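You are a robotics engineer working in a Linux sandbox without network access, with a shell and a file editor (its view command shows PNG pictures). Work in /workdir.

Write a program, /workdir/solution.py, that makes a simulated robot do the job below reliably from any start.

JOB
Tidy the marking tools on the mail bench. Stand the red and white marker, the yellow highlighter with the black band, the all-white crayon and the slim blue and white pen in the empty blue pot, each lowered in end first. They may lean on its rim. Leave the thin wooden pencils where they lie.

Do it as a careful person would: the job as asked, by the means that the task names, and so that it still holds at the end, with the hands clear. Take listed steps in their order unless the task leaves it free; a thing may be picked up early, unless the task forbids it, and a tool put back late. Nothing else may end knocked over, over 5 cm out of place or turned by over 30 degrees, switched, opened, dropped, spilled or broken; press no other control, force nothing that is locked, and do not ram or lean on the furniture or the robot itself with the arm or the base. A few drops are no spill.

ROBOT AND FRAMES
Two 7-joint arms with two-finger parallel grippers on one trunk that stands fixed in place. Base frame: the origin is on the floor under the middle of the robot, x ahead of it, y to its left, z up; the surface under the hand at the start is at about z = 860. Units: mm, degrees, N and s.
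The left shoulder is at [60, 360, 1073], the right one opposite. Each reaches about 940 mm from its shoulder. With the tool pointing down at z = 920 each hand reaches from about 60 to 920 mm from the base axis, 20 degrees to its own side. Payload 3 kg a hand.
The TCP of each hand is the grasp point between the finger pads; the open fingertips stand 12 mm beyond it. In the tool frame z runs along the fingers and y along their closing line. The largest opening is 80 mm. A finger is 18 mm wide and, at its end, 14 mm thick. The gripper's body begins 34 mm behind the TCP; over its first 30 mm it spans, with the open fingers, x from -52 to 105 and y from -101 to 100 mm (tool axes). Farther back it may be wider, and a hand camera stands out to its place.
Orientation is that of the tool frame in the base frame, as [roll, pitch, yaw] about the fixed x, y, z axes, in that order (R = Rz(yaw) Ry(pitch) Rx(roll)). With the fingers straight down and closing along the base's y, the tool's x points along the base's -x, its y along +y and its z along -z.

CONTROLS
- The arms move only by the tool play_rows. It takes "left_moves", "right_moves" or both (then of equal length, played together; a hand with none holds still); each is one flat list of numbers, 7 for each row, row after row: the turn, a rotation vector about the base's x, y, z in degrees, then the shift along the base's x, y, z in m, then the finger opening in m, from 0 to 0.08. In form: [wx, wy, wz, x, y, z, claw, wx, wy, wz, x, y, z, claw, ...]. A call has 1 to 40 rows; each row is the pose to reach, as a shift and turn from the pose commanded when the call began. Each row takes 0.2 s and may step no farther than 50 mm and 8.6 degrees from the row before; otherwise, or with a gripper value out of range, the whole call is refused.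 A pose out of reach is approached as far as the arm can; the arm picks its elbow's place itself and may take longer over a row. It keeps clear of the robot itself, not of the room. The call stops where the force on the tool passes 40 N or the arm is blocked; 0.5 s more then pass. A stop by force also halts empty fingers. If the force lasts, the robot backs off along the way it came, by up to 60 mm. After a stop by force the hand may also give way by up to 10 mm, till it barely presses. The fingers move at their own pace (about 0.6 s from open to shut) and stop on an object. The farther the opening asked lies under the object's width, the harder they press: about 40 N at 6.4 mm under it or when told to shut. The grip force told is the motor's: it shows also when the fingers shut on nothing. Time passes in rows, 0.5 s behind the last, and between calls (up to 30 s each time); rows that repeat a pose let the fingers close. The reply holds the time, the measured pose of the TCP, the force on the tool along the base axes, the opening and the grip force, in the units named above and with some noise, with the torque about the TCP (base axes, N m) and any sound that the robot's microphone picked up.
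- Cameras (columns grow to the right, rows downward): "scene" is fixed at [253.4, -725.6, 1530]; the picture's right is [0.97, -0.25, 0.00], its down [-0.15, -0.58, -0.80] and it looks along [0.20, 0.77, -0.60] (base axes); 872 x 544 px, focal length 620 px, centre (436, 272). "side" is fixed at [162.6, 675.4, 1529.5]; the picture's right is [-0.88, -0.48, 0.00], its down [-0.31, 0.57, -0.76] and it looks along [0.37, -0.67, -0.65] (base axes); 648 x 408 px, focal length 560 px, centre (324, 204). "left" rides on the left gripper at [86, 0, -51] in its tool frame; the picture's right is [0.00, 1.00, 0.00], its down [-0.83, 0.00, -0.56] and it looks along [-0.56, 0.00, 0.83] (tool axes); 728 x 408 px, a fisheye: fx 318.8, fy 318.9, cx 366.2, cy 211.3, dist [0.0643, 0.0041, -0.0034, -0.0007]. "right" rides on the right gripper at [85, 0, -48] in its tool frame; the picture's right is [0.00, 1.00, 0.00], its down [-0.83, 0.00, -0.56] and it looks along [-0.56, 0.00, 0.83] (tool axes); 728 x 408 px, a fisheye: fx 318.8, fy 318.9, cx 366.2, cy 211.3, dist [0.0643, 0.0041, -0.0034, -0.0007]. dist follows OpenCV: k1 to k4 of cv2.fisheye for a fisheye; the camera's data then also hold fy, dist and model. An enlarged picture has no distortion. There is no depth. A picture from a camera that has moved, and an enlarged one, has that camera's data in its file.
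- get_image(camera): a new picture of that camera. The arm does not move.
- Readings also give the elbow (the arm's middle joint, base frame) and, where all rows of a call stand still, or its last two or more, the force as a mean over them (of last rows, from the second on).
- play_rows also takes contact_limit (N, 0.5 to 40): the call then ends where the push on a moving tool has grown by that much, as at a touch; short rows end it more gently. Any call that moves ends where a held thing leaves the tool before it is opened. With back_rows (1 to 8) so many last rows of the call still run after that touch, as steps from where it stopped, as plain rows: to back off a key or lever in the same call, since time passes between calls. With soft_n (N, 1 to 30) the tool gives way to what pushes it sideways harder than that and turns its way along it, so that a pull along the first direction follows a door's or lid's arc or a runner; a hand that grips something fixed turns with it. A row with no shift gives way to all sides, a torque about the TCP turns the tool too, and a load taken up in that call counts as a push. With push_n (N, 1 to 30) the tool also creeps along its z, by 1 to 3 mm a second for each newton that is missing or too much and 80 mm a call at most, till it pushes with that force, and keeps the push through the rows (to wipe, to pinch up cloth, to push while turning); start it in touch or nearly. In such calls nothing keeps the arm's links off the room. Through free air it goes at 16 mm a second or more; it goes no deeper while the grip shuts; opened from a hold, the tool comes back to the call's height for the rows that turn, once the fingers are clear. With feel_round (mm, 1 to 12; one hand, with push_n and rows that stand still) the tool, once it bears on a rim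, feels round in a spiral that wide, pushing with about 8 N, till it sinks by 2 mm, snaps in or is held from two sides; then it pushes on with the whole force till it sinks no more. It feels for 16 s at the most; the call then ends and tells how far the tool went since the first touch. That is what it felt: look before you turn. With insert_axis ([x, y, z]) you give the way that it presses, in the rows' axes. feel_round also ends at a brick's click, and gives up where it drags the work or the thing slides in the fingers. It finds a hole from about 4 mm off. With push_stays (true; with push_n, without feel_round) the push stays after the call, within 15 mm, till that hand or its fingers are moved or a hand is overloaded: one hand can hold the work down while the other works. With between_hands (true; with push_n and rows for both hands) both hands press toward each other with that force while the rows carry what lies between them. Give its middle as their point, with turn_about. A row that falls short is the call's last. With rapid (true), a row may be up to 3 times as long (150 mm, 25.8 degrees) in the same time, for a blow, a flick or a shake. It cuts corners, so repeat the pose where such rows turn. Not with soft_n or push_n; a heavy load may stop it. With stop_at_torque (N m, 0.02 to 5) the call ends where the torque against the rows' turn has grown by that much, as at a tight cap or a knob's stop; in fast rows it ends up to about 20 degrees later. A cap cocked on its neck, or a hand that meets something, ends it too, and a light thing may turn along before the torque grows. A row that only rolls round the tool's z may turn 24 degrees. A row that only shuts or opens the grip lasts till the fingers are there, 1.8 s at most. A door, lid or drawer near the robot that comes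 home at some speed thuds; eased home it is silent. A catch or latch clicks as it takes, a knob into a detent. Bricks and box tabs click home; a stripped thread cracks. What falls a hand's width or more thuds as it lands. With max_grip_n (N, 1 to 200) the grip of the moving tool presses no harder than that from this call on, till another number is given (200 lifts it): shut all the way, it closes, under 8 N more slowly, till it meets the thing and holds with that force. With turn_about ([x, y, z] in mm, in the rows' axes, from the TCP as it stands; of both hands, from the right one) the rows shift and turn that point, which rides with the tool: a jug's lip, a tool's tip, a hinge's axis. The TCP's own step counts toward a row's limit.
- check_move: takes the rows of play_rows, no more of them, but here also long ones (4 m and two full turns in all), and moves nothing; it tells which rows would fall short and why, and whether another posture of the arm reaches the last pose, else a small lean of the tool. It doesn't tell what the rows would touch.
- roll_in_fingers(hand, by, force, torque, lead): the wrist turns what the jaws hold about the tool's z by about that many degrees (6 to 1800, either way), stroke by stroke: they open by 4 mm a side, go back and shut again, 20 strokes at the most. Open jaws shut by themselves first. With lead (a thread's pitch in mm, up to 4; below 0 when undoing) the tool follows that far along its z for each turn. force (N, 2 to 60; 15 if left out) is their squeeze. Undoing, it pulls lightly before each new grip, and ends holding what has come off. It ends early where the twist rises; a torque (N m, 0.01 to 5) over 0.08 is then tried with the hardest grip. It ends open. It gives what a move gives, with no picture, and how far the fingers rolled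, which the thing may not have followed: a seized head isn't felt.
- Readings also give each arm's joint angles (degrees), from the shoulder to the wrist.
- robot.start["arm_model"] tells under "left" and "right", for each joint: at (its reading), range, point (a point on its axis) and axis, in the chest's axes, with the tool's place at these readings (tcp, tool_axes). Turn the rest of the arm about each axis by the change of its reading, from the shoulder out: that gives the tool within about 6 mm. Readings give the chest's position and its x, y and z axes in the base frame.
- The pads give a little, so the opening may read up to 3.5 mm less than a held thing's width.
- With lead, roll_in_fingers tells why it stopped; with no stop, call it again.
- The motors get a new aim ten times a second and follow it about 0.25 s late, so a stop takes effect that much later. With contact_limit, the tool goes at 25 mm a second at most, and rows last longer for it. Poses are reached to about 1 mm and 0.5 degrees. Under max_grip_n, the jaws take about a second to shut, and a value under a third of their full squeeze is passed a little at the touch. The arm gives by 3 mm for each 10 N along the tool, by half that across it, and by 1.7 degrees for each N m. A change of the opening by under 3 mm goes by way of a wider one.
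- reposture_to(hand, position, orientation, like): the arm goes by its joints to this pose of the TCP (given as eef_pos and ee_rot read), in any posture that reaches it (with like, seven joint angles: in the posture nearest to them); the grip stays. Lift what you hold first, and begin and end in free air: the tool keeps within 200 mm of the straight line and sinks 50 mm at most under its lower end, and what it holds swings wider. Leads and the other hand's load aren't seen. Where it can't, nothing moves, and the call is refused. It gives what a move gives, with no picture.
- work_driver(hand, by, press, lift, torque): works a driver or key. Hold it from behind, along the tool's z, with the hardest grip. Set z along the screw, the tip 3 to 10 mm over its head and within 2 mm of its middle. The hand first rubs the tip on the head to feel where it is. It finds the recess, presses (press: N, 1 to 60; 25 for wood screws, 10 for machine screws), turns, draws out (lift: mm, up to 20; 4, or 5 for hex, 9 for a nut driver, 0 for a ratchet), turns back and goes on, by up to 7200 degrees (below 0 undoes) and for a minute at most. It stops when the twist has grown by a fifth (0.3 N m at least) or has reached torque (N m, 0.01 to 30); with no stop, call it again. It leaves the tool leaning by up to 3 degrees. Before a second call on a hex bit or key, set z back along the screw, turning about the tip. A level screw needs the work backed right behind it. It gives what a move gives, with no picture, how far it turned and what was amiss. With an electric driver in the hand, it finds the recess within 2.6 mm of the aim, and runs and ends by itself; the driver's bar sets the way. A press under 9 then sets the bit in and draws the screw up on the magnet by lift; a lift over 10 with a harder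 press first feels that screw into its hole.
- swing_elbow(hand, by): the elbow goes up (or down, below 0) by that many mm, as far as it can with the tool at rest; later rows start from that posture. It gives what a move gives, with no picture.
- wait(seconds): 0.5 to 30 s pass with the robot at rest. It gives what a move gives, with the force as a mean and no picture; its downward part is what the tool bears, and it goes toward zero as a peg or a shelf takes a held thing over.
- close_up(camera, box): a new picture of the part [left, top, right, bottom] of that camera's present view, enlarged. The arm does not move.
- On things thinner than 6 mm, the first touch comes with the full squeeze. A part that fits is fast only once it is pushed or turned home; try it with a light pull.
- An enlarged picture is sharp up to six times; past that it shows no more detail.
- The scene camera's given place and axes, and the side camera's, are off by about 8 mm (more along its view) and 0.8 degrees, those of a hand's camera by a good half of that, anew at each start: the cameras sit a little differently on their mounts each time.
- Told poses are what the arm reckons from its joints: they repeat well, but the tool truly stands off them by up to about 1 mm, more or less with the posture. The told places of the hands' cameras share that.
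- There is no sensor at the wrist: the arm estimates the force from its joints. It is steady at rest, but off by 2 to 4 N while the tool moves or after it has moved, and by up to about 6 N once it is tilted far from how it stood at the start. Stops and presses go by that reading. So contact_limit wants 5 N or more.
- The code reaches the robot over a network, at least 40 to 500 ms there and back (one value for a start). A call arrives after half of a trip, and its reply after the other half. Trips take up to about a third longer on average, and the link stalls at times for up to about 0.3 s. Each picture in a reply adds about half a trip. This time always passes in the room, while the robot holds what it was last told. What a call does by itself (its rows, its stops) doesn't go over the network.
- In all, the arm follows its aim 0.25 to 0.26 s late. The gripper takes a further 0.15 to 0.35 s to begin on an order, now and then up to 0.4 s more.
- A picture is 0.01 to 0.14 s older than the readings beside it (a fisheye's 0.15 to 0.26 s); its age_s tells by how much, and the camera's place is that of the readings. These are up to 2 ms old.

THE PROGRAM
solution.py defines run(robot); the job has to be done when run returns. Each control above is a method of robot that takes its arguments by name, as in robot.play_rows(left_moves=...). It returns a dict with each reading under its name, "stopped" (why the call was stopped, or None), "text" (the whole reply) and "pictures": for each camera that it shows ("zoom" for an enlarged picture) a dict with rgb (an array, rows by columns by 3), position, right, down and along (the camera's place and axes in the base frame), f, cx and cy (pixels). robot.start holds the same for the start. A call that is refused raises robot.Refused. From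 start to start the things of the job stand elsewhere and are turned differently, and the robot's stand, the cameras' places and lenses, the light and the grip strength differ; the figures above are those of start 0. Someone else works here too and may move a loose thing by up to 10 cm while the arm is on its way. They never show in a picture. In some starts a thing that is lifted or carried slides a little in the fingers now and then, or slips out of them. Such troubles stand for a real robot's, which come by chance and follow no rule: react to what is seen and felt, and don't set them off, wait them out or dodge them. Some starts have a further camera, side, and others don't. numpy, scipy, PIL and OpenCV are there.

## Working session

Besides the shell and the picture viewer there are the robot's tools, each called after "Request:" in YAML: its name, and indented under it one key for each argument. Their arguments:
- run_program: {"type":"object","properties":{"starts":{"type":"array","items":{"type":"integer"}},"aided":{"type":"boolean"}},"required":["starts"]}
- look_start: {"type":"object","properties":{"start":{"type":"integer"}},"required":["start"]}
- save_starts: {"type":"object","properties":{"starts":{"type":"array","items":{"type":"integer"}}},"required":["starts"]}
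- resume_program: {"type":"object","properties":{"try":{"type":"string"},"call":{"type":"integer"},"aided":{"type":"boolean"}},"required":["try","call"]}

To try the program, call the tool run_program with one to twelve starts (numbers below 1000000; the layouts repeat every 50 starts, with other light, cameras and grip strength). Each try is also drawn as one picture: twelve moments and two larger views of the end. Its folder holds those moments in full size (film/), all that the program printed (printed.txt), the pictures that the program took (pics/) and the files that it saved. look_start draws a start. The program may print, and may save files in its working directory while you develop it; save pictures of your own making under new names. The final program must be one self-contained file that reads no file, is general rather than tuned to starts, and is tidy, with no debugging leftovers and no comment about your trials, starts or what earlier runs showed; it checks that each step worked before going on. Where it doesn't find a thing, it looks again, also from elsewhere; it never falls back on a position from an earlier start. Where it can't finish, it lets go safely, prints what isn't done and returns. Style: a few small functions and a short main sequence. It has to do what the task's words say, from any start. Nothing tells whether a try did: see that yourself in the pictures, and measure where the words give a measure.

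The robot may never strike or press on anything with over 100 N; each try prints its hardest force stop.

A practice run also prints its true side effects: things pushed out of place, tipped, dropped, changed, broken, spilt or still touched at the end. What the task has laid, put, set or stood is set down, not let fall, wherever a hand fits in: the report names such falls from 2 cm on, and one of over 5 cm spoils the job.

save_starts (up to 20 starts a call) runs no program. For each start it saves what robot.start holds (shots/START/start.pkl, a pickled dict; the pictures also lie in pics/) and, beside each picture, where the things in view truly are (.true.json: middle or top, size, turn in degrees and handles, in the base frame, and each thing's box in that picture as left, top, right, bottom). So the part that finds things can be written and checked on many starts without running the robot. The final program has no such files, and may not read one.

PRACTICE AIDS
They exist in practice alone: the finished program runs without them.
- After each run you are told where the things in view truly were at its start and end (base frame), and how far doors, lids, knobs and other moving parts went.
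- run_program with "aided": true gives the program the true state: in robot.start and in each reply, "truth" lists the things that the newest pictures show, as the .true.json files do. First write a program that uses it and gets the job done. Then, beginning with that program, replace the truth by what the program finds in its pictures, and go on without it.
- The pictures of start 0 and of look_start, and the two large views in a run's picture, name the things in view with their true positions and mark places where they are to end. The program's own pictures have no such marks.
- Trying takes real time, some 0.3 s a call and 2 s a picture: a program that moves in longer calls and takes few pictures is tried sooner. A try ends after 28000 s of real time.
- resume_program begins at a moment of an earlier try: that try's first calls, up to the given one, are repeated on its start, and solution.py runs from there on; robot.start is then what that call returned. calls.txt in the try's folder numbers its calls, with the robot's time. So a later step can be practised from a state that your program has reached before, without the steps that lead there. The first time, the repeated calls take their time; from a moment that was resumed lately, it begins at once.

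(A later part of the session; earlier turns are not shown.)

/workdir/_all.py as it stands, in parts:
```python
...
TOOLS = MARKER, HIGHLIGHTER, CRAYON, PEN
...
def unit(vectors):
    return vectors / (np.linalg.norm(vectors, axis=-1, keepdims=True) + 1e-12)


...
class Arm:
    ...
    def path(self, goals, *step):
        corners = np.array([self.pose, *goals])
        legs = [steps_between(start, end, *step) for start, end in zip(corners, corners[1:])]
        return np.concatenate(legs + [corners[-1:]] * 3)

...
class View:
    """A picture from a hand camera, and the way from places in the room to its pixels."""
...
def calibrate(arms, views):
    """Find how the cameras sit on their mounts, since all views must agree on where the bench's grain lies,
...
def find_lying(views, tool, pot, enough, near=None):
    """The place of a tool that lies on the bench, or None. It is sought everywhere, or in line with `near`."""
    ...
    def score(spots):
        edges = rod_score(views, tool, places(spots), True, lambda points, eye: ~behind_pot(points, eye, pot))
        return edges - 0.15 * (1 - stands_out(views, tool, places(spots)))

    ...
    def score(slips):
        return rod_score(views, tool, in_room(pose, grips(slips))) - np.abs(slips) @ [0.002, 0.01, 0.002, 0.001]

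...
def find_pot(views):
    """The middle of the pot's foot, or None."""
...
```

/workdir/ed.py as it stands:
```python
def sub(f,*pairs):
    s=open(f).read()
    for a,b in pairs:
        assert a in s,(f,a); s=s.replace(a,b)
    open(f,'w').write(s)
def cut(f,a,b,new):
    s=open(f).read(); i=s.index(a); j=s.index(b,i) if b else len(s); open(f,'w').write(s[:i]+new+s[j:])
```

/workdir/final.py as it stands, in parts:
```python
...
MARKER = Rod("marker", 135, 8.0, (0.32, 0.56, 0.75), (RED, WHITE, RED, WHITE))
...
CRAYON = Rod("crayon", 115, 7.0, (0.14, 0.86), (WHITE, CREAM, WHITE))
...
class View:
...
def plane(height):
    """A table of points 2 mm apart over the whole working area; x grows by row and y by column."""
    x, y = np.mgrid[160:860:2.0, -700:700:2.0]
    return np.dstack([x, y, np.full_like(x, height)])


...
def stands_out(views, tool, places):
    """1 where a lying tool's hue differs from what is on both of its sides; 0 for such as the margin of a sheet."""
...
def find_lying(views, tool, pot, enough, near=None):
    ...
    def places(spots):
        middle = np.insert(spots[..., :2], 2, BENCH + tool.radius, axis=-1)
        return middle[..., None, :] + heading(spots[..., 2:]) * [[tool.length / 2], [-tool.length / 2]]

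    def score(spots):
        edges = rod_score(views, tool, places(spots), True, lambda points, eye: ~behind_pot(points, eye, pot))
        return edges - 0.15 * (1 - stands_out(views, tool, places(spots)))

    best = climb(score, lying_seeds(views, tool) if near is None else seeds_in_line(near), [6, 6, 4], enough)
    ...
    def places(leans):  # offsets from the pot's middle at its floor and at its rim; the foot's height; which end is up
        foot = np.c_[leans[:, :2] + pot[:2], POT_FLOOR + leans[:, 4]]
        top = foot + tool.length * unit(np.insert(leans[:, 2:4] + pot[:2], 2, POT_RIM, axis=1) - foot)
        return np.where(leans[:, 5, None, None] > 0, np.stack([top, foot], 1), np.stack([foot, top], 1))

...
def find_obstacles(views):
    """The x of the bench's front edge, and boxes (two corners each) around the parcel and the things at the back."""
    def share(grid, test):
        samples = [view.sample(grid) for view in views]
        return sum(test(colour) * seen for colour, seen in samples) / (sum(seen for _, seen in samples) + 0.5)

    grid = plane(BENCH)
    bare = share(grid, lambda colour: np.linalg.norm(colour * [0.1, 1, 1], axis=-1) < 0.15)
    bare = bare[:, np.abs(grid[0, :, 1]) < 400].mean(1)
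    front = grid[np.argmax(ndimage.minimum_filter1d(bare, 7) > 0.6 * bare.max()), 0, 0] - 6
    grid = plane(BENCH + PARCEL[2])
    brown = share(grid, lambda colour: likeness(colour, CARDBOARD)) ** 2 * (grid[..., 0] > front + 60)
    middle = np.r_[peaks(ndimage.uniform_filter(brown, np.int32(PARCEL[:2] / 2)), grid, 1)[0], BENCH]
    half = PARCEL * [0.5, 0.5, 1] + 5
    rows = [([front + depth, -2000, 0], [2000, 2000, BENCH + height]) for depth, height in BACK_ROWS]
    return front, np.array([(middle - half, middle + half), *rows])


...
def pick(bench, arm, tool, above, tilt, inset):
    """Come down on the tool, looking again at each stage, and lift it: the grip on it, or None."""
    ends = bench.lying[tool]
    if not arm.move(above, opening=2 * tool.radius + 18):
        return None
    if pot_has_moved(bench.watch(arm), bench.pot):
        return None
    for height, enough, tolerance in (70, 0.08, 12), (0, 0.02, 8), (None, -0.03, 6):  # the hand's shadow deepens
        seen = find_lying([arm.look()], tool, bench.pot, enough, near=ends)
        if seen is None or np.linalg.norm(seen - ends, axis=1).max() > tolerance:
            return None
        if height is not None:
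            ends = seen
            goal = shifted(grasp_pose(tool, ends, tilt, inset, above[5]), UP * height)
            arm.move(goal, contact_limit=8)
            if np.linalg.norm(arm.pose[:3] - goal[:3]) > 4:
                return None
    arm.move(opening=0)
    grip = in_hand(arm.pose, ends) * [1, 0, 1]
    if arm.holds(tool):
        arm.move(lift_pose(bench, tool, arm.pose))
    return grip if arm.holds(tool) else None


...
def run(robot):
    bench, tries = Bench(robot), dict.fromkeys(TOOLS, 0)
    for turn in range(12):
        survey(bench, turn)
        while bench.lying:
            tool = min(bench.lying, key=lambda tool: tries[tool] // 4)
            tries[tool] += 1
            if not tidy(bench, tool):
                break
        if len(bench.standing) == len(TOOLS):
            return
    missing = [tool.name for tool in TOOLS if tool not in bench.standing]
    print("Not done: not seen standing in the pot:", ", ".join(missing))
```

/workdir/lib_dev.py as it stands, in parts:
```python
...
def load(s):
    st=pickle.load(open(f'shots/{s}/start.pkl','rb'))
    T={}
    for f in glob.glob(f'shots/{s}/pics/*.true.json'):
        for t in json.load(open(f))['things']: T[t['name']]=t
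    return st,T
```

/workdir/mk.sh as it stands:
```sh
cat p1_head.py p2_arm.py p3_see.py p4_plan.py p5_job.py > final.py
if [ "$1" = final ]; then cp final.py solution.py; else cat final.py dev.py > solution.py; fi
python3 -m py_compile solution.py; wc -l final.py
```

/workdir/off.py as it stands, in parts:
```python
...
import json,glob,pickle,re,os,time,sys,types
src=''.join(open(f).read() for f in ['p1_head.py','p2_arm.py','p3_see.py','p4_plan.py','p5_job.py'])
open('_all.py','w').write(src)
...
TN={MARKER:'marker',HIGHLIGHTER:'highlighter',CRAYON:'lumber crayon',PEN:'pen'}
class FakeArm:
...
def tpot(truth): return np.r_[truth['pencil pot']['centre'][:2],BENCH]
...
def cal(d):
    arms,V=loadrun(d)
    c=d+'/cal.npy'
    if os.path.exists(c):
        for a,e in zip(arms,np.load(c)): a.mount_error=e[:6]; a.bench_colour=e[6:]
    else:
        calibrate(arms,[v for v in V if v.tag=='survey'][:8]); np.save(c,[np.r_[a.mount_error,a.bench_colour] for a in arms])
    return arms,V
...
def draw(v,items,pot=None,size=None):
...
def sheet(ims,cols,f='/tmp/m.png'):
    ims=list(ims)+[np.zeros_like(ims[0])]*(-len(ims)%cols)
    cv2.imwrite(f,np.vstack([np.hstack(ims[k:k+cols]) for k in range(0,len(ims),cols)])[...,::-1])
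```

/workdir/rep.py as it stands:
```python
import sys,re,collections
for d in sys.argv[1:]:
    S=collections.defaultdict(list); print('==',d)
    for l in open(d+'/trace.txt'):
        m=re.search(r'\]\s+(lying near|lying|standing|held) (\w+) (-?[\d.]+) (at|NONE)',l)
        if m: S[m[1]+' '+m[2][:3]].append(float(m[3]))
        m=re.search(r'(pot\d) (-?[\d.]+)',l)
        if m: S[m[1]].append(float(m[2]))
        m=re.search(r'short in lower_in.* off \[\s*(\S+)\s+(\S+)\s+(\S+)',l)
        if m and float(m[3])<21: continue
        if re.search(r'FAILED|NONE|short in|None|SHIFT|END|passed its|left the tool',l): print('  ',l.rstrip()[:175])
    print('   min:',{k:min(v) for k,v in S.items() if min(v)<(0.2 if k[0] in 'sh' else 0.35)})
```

```bash
cd /workdir && export OMP_NUM_THREADS=1 OPENBLAS_NUM_THREADS=1; python3 rep.py runs/015_* | cut -c1-150; grep -h "parcel\|calibrate" runs/015_start21/trace.txt | cut -c1-220; sed -n 3,8p runs/015_start21/trace.txt; cat > replay.py <<'EOF'
from off import *
import _all
np.set_printoptions(precision=0,suppress=True)
cl=_all.climb; S={}
def climb2(score,seeds,spread,enough):
    b=cl(score,seeds,spread,-9); S['s']=round(float(score(b[None])[0]),2); return b
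_all.climb=climb2
CT=np.c_[[0,1,0],unit(np.array([-.83,0,-.56])),unit(np.array([-.56,0,.83]))]
def view(arms,f,w):
    p=json.load(open(f[:-4]+'.json')); p['rgb']=cv2.imread(f)[...,::-1].copy(); a=arms['left' in f and 0 or int('right' in f)]
    Rt=Rot.from_matrix(np.c_[p['right'],p['down'],p['along']]@CT.T); a.pose=np.r_[p['position']-Rt.apply([85.5,0,-49.5]),Rt.as_euler('xyz',degrees=True)]; a.width=w
    v=View(a,p); v.pose=a.pose; v.file=f; return v
if __name__=='__main__':
  for d in sys.argv[1:]:
    print('==',d); arms=[FakeArm('left'),FakeArm('right')]
    fs=sorted(f for f in glob.glob(d+'/pics/*.png') if not os.path.basename(f).startswith('000_'))
    s=''.join({'play_rows':'p','get_image':'g','close_up':'z','check_move':'c','reposture_to':'r'}[l.split()[3]] for l in open(d+'/calls.txt') if l[0].isdigit())
    first=True; prev=None
    for m in re.finditer(r'(?P<S>r(p+g){4}p+r(p+g){4})|(?P<P>cp+zg(p+g){0,2})(?P<T>p*)(?P<N>[cr]*p*.)',s):
        k=sum(c in 'gz' for c in s[:m.start()])
        if m['S']:
            V=[view(arms,f,80) for f in fs[k:k+8]]
            if first: calibrate(arms,V); first=False; todo=list(TOOLS)
            pot=find_pot(V); L={}; o=[]
            for t in todo: L[t]=find_lying(V,t,pot,0); o.append('%s %s %s'%(t.name[:3],S['s'],L[t].mean(0)[:2]))
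            print(' survey',' | '.join(o))
        else:
            n=m['P'].count('g'); v=view(arms,fs[k+1],33); t=min(todo,key=lambda t:np.linalg.norm((np.linspace(*L[t],9)-v.pose[:3])[:,:2],axis=1).min()); e=L[t]; o=[]
            if m['N'].endswith('g') and m['N'][0]=='c': todo.remove(t); continue
            for f in fs[k+1:k+1+n]:
                seen=find_lying([view(arms,f,2*t.radius+18)],t,pot,0,near=e); o.append('%s %s/%.1f'%(os.path.basename(f)[:-4],S['s'],np.linalg.norm(seen-e,axis=1).max())); e=seen
            print('   FAIL',t.name,o,m['T'],m['N'],flush=True)
EOF
timeout 560 python3 -u replay.py runs/014_start23 runs/014_start26 runs/014_start25 runs/014_start27 runs/014_start21 runs/014_start28
```

```text
== runs/015_start21
   [44 120s]   pick FAILED w 34.2
   [48 128s] tidy marker FAILED
   [201 504s]       stop: stopped in row 8 (left hand): the held thing left the tool; the commanded pose is now the measured one []
   [201 504s]       move fell short in pick left [ 642.5  376.6 1072.4  180.   -45.    77. ] off [-1.2  0.4 -2.6  0.  -0.4 -0.1] [ -4.9   6.2  15.6 11
   [201 504s]   pick FAILED w 0.0
   [205 512s] tidy pen FAILED
   [278 681s] END cpu 117
   min: {'lying near mar': 0.33, 'lying near cra': 0.27, 'standing pen': 0.18}
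== runs/015_start23
   [180 413s] END cpu 68
   min: {'lying cra': 0.29, 'lying near cra': 0.28}
== runs/015_start26
   [38 107s] PLAN marker None
   [39 107s] SHIFT marker ('right', 0, 75, array([445., -94., 876., 180.,   0., 144.]), array([360., -72., 876., 180.,   0., 144.]))
   [54 155s] tidy marker FAILED
   [234 621s] END cpu 94
   min: {'lying cra': 0.24, 'lying near mar': 0.26, 'standing hig': 0.17, 'lying near cra': 0.24, 'held cra': 0.15, 'standing cra': 0.18}
[27 53s] calibrate [(array([-0.6, -1.6, -3.6, -0.2, -0.1,  0.3]), [4.96, 0.2, 0.34]), (array([ 1.7, -3.7,  6.8,  0.5,  0.4, -0.1]), [4.92, 0.2, 0.37])]
[27 53s]   parcel at [ 854. -280.] err [4. 0.] front err -2
[75 180s]   parcel at [ 818. -280.] err [-32.   0.] front err -2
[232 563s]   parcel at [ 858. -280.] err [8. 0.] front err -2
[27 53s]   pot8 0.88 at [743.1 -28.1] err [-0.9 -0.1]
[27 53s]   lying marker 0.52 at [ 716.2 -259.6  868. ] err [-0.8 -1.6  0. ]
[27 53s]   lying highlighter 0.53 at [ 722.4 -445.9  867.5] err [0.4 0.1 0.5]
[27 53s]   lying crayon 0.45 at [750.3 320.3 867. ] err [ 0.3 -1.7  0. ]
[27 53s]   lying pen 0.57 at [584.5 425.9 864.5] err [-0.5 -0.1  0.5]
[38 101s]   pot4 0.86 at [742.8 -28.6] err [-1.2 -0.6]
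== runs/014_start23
 survey mar 0.45 [456. -66.] | hig 0.59 [ 518. -170.] | cra 0.3 [395. 230.] | pen 0.56 [559. 184.]
   FAIL marker ['054_left 0.55/1.4', '057_left -0.06/134.3'] ppp rppr
   FAIL marker ['112_left -0.15/118.0', '114_left -0.15/5.9', '117_left -0.15/54.4'] ppppp rppr
   FAIL crayon ['247_left 0.44/2.7', '249_left 0.3/0.9', '251_left 0.27/2.8'] ppppp rppr
   FAIL crayon ['302_left 0.49/15.0', '304_left 0.19/2.0', '306_left 0.12/6.8'] ppp rppr
   FAIL crayon ['356_left 0.15/13.3', '358_left 0.11/99.3'] pppp rppr
   FAIL crayon ['408_left 0.18/15.0', '410_left 0.12/100.1'] ppp rppr
== runs/014_start26
 survey mar 0.5 [449. -97.] | hig 0.53 [ 382. -220.] | cra 0.25 [275. 179.] | pen 0.53 [382. 182.]
   FAIL marker ['056_right 0.57/1.9', '059_right 0.41/0.8', '061_right 0.25/0.7'] ppppppp rppr
   FAIL marker ['122_right 0.34/91.8', '124_right 0.51/5.5', '127_right 0.42/0.5'] ppppp rppr
   FAIL highlighter ['221_left 0.58/0.7', '223_left 0.49/0.8', '225_left 0.36/1.5'] ppppp rppr
== runs/014_start25
 survey mar 0.54 [478. -88.] | hig 0.5 [ 389. -238.] | cra 0.32 [442. 297.] | pen 0.54 [304. 148.]
   FAIL crayon ['142_left 0.32/1.1', '144_left 0.23/1.8', '147_left 0.1/98.1'] ppp rppr
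== runs/014_start27
 survey mar 0.53 [407.  55.] | hig 0.46 [ 372. -341.] | cra 0.39 [392. 220.] | pen 0.54 [384. 321.]
   FAIL marker ['054_left 0.55/0.7', '057_left -0.1/137.7'] ppp rppr
== runs/014_start21
 survey mar 0.52 [ 717. -259.] | hig 0.53 [ 722. -446.] | cra 0.45 [751. 320.] | pen 0.58 [585. 426.]
   FAIL highlighter ['098_right 0.55/1.8', '100_right 0.48/3.2'] pppp rppr
   FAIL crayon ['193_left 0.27/4.1', '195_left 0.32/4.0', '197_left 0.31/1.1'] pp cpppr
 survey cra 0.48 [708. 178.] | pen 0.56 [585. 426.]
   FAIL pen ['296_left 0.62/1.7', '298_left 0.55/0.3', '300_left 0.52/0.4'] pp cpppr
 survey pen 0.51 [757. 252.]
== runs/014_start28
 survey mar 0.51 [ 676. -196.] | hig 0.51 [ 738. -273.] | cra 0.38 [751. -77.] | pen 0.6 [642. 280.]
   FAIL crayon ['142_left 0.39/1.9', '144_left 0.33/1.5', '146_left 0.29/0.6'] pp cppppr
 survey cra 0.41 [701. -75.] | pen 0.59 [642. 280.]
```

```bash
cd /workdir && export OMP_NUM_THREADS=1 OPENBLAS_NUM_THREADS=1; sed -i 's/(?P<N>\[cr\]\*p\*\.)/(?=(?P<N>[cr]*p*.))/' replay.py && python3 - <<'EOF'
from ed import *
sub('replay.py',("; e=seen\n","; IM.append(draw(view(arms,f,2*t.radius+18),[(t,seen),(MARKER if t is not CRAYON else CRAYON,e)][:1])) if np.linalg.norm(seen-e,axis=1).max()>6 else 0; CASES.append((d,f,t.name,e,pot,[np.r_[a.mount_error,a.bench_colour] for a in arms])); e=seen\n"),("if __name__","IM=[]; CASES=[]\nif __name__"))
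open('replay.py','a').write("  sheet([cv2.resize(i,(640,359)) for i in IM],2); pickle.dump(CASES,open('/tmp/cases.pkl','wb'))\n")
EOF
timeout 560 python3 -u replay.py runs/014_start23 runs/014_start26 runs/014_start25 runs/014_start27 runs/014_start21 | cut -c1-130
```

```text
== runs/014_start23
 survey mar 0.45 [456. -66.] | hig 0.59 [ 518. -170.] | cra 0.3 [395. 230.] | pen 0.56 [559. 184.]
   FAIL marker ['054_left 0.55/1.4', '057_left -0.06/134.3'] ppp rppr
 survey mar 0.47 [388. -46.] | hig 0.59 [ 519. -171.] | cra 0.32 [395. 230.] | pen 0.55 [559. 184.]
   FAIL marker ['112_left 0.57/1.1', '114_left 0.51/1.1', '117_left 0.5/1.7'] ppppp rppr
 survey mar 0.43 [410. -53.] | hig 0.58 [ 518. -171.] | cra 0.29 [395. 231.] | pen 0.53 [559. 185.]
   FAIL crayon ['247_left 0.44/2.1', '249_left 0.3/1.1', '251_left 0.25/2.3'] ppppp rppr
 survey cra 0.36 [405. 222.] | pen 0.55 [560. 184.]
   FAIL crayon ['302_left 0.49/1.6', '304_left 0.2/1.8', '306_left 0.13/7.4'] ppp rppr
 survey cra 0.36 [405. 222.] | pen 0.55 [559. 184.]
   FAIL crayon ['356_left 0.16/2.5', '358_left 0.11/99.8'] pppp rppr
 survey cra 0.36 [405. 223.] | pen 0.54 [559. 184.]
   FAIL crayon ['408_left 0.18/6.7', '410_left 0.12/100.1'] ppp rppr
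 survey cra 0.34 [405. 223.] | pen 0.54 [559. 184.]
== runs/014_start26
 survey mar 0.5 [449. -97.] | hig 0.53 [ 382. -220.] | cra 0.25 [275. 179.] | pen 0.53 [382. 182.]
   FAIL marker ['056_right 0.57/1.9', '059_right 0.41/0.8', '061_right 0.25/0.7'] ppppppp rppr
 survey mar 0.51 [363. -73.] | hig 0.53 [ 382. -220.] | cra 0.26 [278. 178.] | pen 0.53 [382. 182.]
   FAIL marker ['122_right 0.47/2.0', '124_right 0.51/1.3', '127_right 0.42/0.6'] ppppp rppr
 survey mar 0.48 [346. -62.] | hig 0.53 [ 382. -220.] | cra 0.28 [275. 180.] | pen 0.55 [381. 182.]
   FAIL highlighter ['221_left 0.58/0.7', '223_left 0.49/1.0', '225_left 0.36/1.5'] ppppp rppr
 survey hig 0.52 [ 362. -196.] | cra 0.26 [278. 178.] | pen 0.54 [381. 182.]
== runs/014_start25
 survey mar 0.54 [478. -88.] | hig 0.5 [ 389. -238.] | cra 0.32 [442. 297.] | pen 0.54 [304. 148.]
   FAIL crayon ['142_left 0.32/1.1', '144_left 0.23/1.8', '147_left 0.1/98.1'] ppp rppr
 survey cra 0.35 [442. 298.] | pen 0.55 [304. 148.]
== runs/014_start27
 survey mar 0.53 [407.  55.] | hig 0.46 [ 372. -341.] | cra 0.39 [392. 220.] | pen 0.54 [384. 321.]
   FAIL marker ['054_left 0.55/0.7', '057_left -0.1/137.7'] ppp rppr
 survey mar 0.52 [340.  77.] | hig 0.48 [ 371. -341.] | cra 0.4 [392. 219.] | pen 0.57 [384. 321.]
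== runs/014_start21
 survey mar 0.52 [ 717. -259.] | hig 0.53 [ 722. -446.] | cra 0.45 [751. 320.] | pen 0.58 [585. 426.]
   FAIL highlighter ['098_right 0.55/1.8', '100_right 0.48/3.2'] pppp rppr
 survey hig 0.54 [ 692. -383.] | cra 0.45 [748. 323.] | pen 0.57 [584. 426.]
   FAIL crayon ['193_left 0.28/7.4', '195_left 0.32/4.2', '197_left 0.28/0.9'] pp cpppr
 survey cra 0.48 [708. 178.] | pen 0.56 [585. 426.]
   FAIL pen ['296_left 0.62/1.7', '298_left 0.55/0.3', '300_left 0.52/0.4'] pp cpppr
 survey pen 0.51 [757. 252.]
```

View /tmp/m.png

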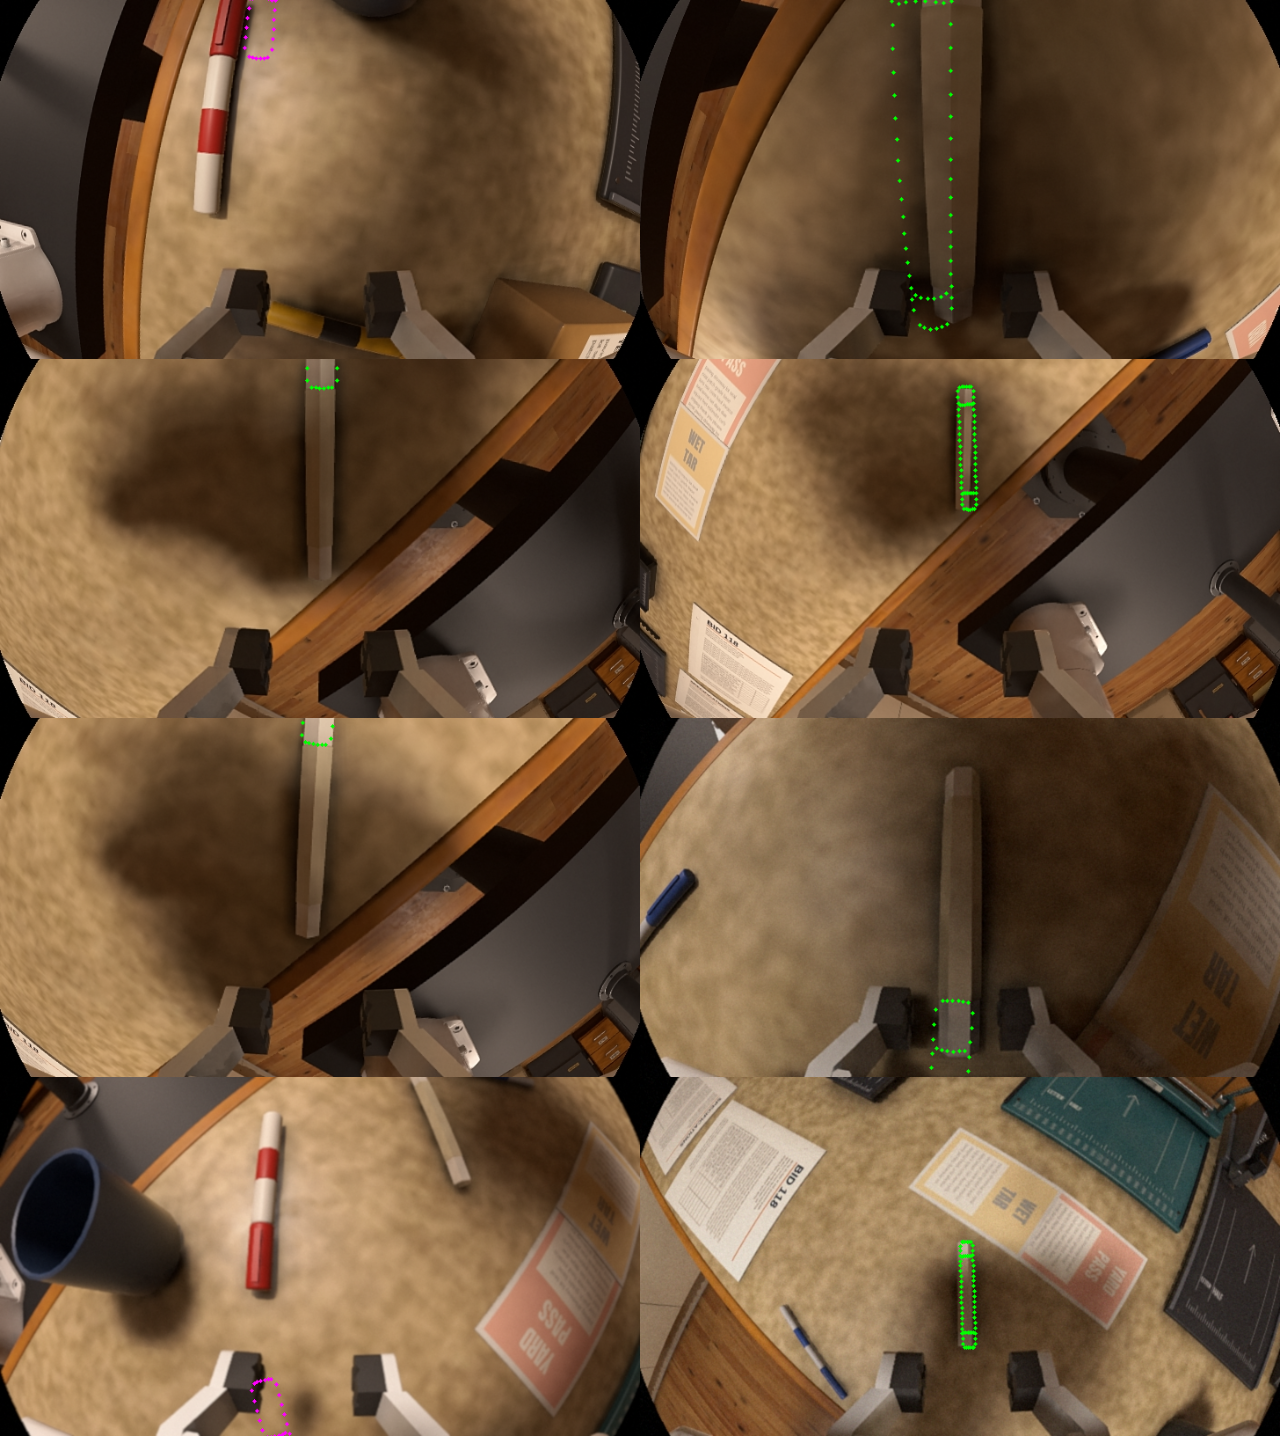

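```bash
cd /workdir && export OMP_NUM_THREADS=1 OPENBLAS_NUM_THREADS=1; cat > e12.py <<'EOF'
from ed import *
sub('p3_see.py',
("""        return edges - 0.15 * (1 - stands_out(views, tool, places(spots)))
""","""        moved = 0 if near is None else np.linalg.norm(places(spots) - near, axis=-1).max(1)
        return edges - 0.15 * (1 - stands_out(views, tool, places(spots))) - 0.1 * moved ** 2 / (moved ** 2 + 100)
"""),
("np.mgrid[160:860:2.0, -700:700:2.0]","np.mgrid[160:1000:2.0, -700:700:2.0]"),
("* (grid[..., 0] > front + 60)","* (np.abs(grid[..., 0] - front - 230) < 170)"))
sub('p5_job.py',
("for height, enough, tolerance in (70, 0.08, 12), (0, 0.02, 8), (None, -0.03, 6):","for height, enough in (70, 0.06), (0, 0.0), (None, -0.03):"),
("max() > tolerance:","max() > 10:"),
("for turn in range(12):","for turn in range(16):"))
EOF
python3 e12.py && sh mk.sh; awk 'length>120' final.py; cat > t26.py <<'EOF'
from replay import *
N={t.name:t for t in TOOLS}
for d,f,n,e,pot,c in pickle.load(open('/tmp/cases.pkl','rb')):
    arms=[FakeArm('left'),FakeArm('right')]; t=N[n]
    for a,x in zip(arms,c): a.mount_error=x[:6]; a.bench_colour=x[6:]
    v=view(arms,f,2*t.radius+18); seen=find_lying([v],t,pot,0,near=e); o='%s/%.0f'%(S['s'],np.linalg.norm(seen-e,axis=1).max()); al=unit(e[1]-e[0]); x=[]
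    for k in (-70,-35,35,70):
        s2=find_lying([v],t,pot,0,near=e+k*al); dd=np.linalg.norm(s2-e-k*al,axis=1).max()
        if dd<10 and S['s']>-0.03: x.append((k,S['s']))
    print(d[-2:],os.path.basename(f)[:3],n[:3],o,x or '',end=' | ',flush=True)
EOF
timeout 500 python3 t26.py; echo; cat > t27.py <<'EOF'
from off import *
for d in sys.argv[1:]:
    L=json.load(open(d+'/log.json')); fs=sorted(f for f in glob.glob(d+'/pics/*.png') if not os.path.basename(f).startswith('000_'))
    arms={n:FakeArm(n) for n in('left','right')}
    for a,e in zip(arms.values(),np.load(d+'/cal.npy')): a.mount_error=e[:6]; a.bench_colour=e[6:]
    V=[]; o=[]
    for l,f in zip(L,fs):
        if l['tag']!='survey': continue
        p=json.load(open(f[:-4]+'.json')); p['rgb']=cv2.imread(f)[...,::-1].copy(); a=arms[l['arm']]; a.pose=np.array(l['poses'][a.name]); a.width=80; V.append(View(a,p))
        if len(V)==8:
            fr,ob=find_obstacles(V); c=np.array(l['truth']['sample parcel']['centre']); pot=find_pot(V); o+=[round(np.abs(ob[0].mean(0)-c)[:2].max()),round(fr-c[0]+294),round(np.linalg.norm(pot-tpot(l['truth'])))]
            if len(o)==3: o.append([round(np.linalg.norm(find_lying(V,t,pot,0.12).mean(0)-l['truth'][TN[t]]['centre'])) for t in TOOLS])
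            V=[]
    print(d[5:],o,flush=True)
EOF
(python3 t27.py runs/015_* runs/011_* > o0.txt 2>&1 & python3 t27.py runs/012_* > o1.txt 2>&1 &) ; sleep 1
```

```text
832 final.py
23 054 mar 0.55/1  | 23 057 mar -0.18/125  | 23 112 mar 0.57/1  | 23 114 mar 0.51/1  | 23 117 mar 0.5/2  | 23 247 cra 0.43/2  | 23 249 cra 0.3/1  | 23 251 cra 0.25/2 [(-35, 0.17)] | 23 302 cra 0.48/2  | 23 304 cra 0.19/2  | 23 306 cra 0.09/7  | 23 356 cra 0.15/2  | 23 358 cra 0.05/1 [(35, 0.03)] | 23 408 cra 0.15/7  | 23 410 cra 0.11/5 [(-70, 0.04), (-35, 0.05)] | 26 056 mar 0.57/2  | 26 059 mar 0.41/1  | 26 061 mar 0.25/1  | 26 122 mar 0.46/2  | 26 124 mar 0.51/1  | 26 127 mar 0.42/0  | 26 221 hig 0.58/1  | 26 223 hig 0.49/1  | 26 225 hig 0.36/1  | 25 142 cra 0.32/1  | 25 144 cra 0.22/2  | 25 147 cra 0.02/3  | 27 054 mar 0.55/1  | 27 057 mar -0.23/139  | 21 098 hig 0.55/1  | 21 100 hig 0.47/3  | 21 193 cra 0.25/4  | 21 195 cra 0.3/4  | 21 197 cra 0.28/1  | 21 296 pen 0.62/2  | 21 298 pen 0.55/0  | 21 300 pen 0.52/0  | 
```

```bash
cd /workdir && for i in $(seq 110); do pgrep -f t27.py >/dev/null || break; sleep 5; done; cat o0.txt o1.txt
```

```text
015_start21 [6, -2, 1, [2, 1, 2, 1], 32, -2, 1, 4, -2, 2]
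015_start23 [4, -2, 1, [1, 2, 2, 1]]
015_start26 [2, -2, 1, [1, 1, 4, 1], 2, -2, 1]
011_start55 [2, 0, 1, [1, 1, 2, 1], 2, -2, 1]
011_start57 [2, -2, 1, [2, 1, 1, 1]]
011_start59 [2, -2, 1, [2, 1, 1, 2]]
011_start60 [2, -2, 0, [1, 1, 0, 2], 2, -2, 1]
011_start67 [2, -2, 1, [1, 2, 3, 2], 2, -2, 1]
011_start68 [2, -2, 1, [2, 1, 1, 2], 2, -2, 1]
012_start100 [0, -2, 0, [2, 2, 3, 1], 2, -2, 1, 0, -2, 0]
012_start103 [2, -2, 1, [1, 1, 1, 1]]
012_start105 [2, -2, 1, [2, 1, 1, 2], 4, -2, 1]
012_start108 [2, -2, 1, [1, 2, 4, 2], 2, -2, 2]
012_start111 [2, -2, 1, [1, 1, 2, 1], 2, -2, 1]
012_start112 [2, -2, 1, [1, 1, 1, 1]]
012_start114 [4, -2, 0, [1, 1, 2, 1]]
012_start116 [2, -2, 0, [1, 1, 1, 1], 4, -2, 1]
012_start119 [2, 0, 2, [1, 2, 2, 1], 2, 0, 2]
012_start152 [2, -2, 1, [2, 2, 2, 1], 4, -2, 1]
```

```bash
cd /workdir && python3 - <<'EOF'
from ed import *
sub('p5_job.py',
("    for height, enough in (70, 0.06), (0, 0.0), (None, -0.03):  # the hand's shadow deepens\n","    for height in 70, 0, None:\n"),
("tool, bench.pot, enough, near=ends)\n","tool, bench.pot, -0.05, near=ends)  # it is faint in the hand's shadow\n"))
EOF
sh mk.sh final; awk 'length>120' final.py; cmp final.py solution.py; sed -n '/^def pick/,/^def check_grip/p' solution.py
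```

```text
832 final.py
def pick(bench, arm, tool, above, tilt, inset):
    """Come down on the tool, looking again at each stage, and lift it: the grip on it, or None."""
    ends = bench.lying[tool]
    if not arm.move(above, opening=2 * tool.radius + 18):
        return None
    if pot_has_moved(bench.watch(arm), bench.pot):
        return None
    for height in 70, 0, None:
        seen = find_lying([arm.look()], tool, bench.pot, -0.05, near=ends)  # it is faint in the hand's shadow
        if seen is None or np.linalg.norm(seen - ends, axis=1).max() > 10:
            return None
        if height is not None:
            ends = seen
            goal = shifted(grasp_pose(tool, ends, tilt, inset, above[5]), UP * height)
            arm.move(goal, contact_limit=8)
            if np.linalg.norm(arm.pose[:3] - goal[:3]) > 4:
                return None
    arm.move(opening=0)
    grip = in_hand(arm.pose, ends) * [1, 0, 1]
    if arm.holds(tool):
        arm.move(lift_pose(bench, tool, arm.pose))
    return grip if arm.holds(tool) else None


def lower_in(bench, arm, tool, over, down):
    """Lower the tool till it touches. Let go if that is at the pot's floor, else bring it back up."""
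    rising = unit((over - down)[:3])
    if not arm.move(over):
        return False
    touched = not arm.move(shifted(down, -14 * rising), contact_limit=7)
    on_floor = touched and arm.holds(tool) and (arm.pose - down)[:3] @ rising < 15
    if not on_floor or pot_has_moved(bench.watch(arm), bench.pot):
        arm.move(over, mm=15)
        return False
    arm.move(opening=arm.width + 8)
    arm.move(shifted(arm.pose, 60 * rising), mm=10)
    arm.move(over)
    return True


def check_grip(bench, arm, tool, grip, over):
```

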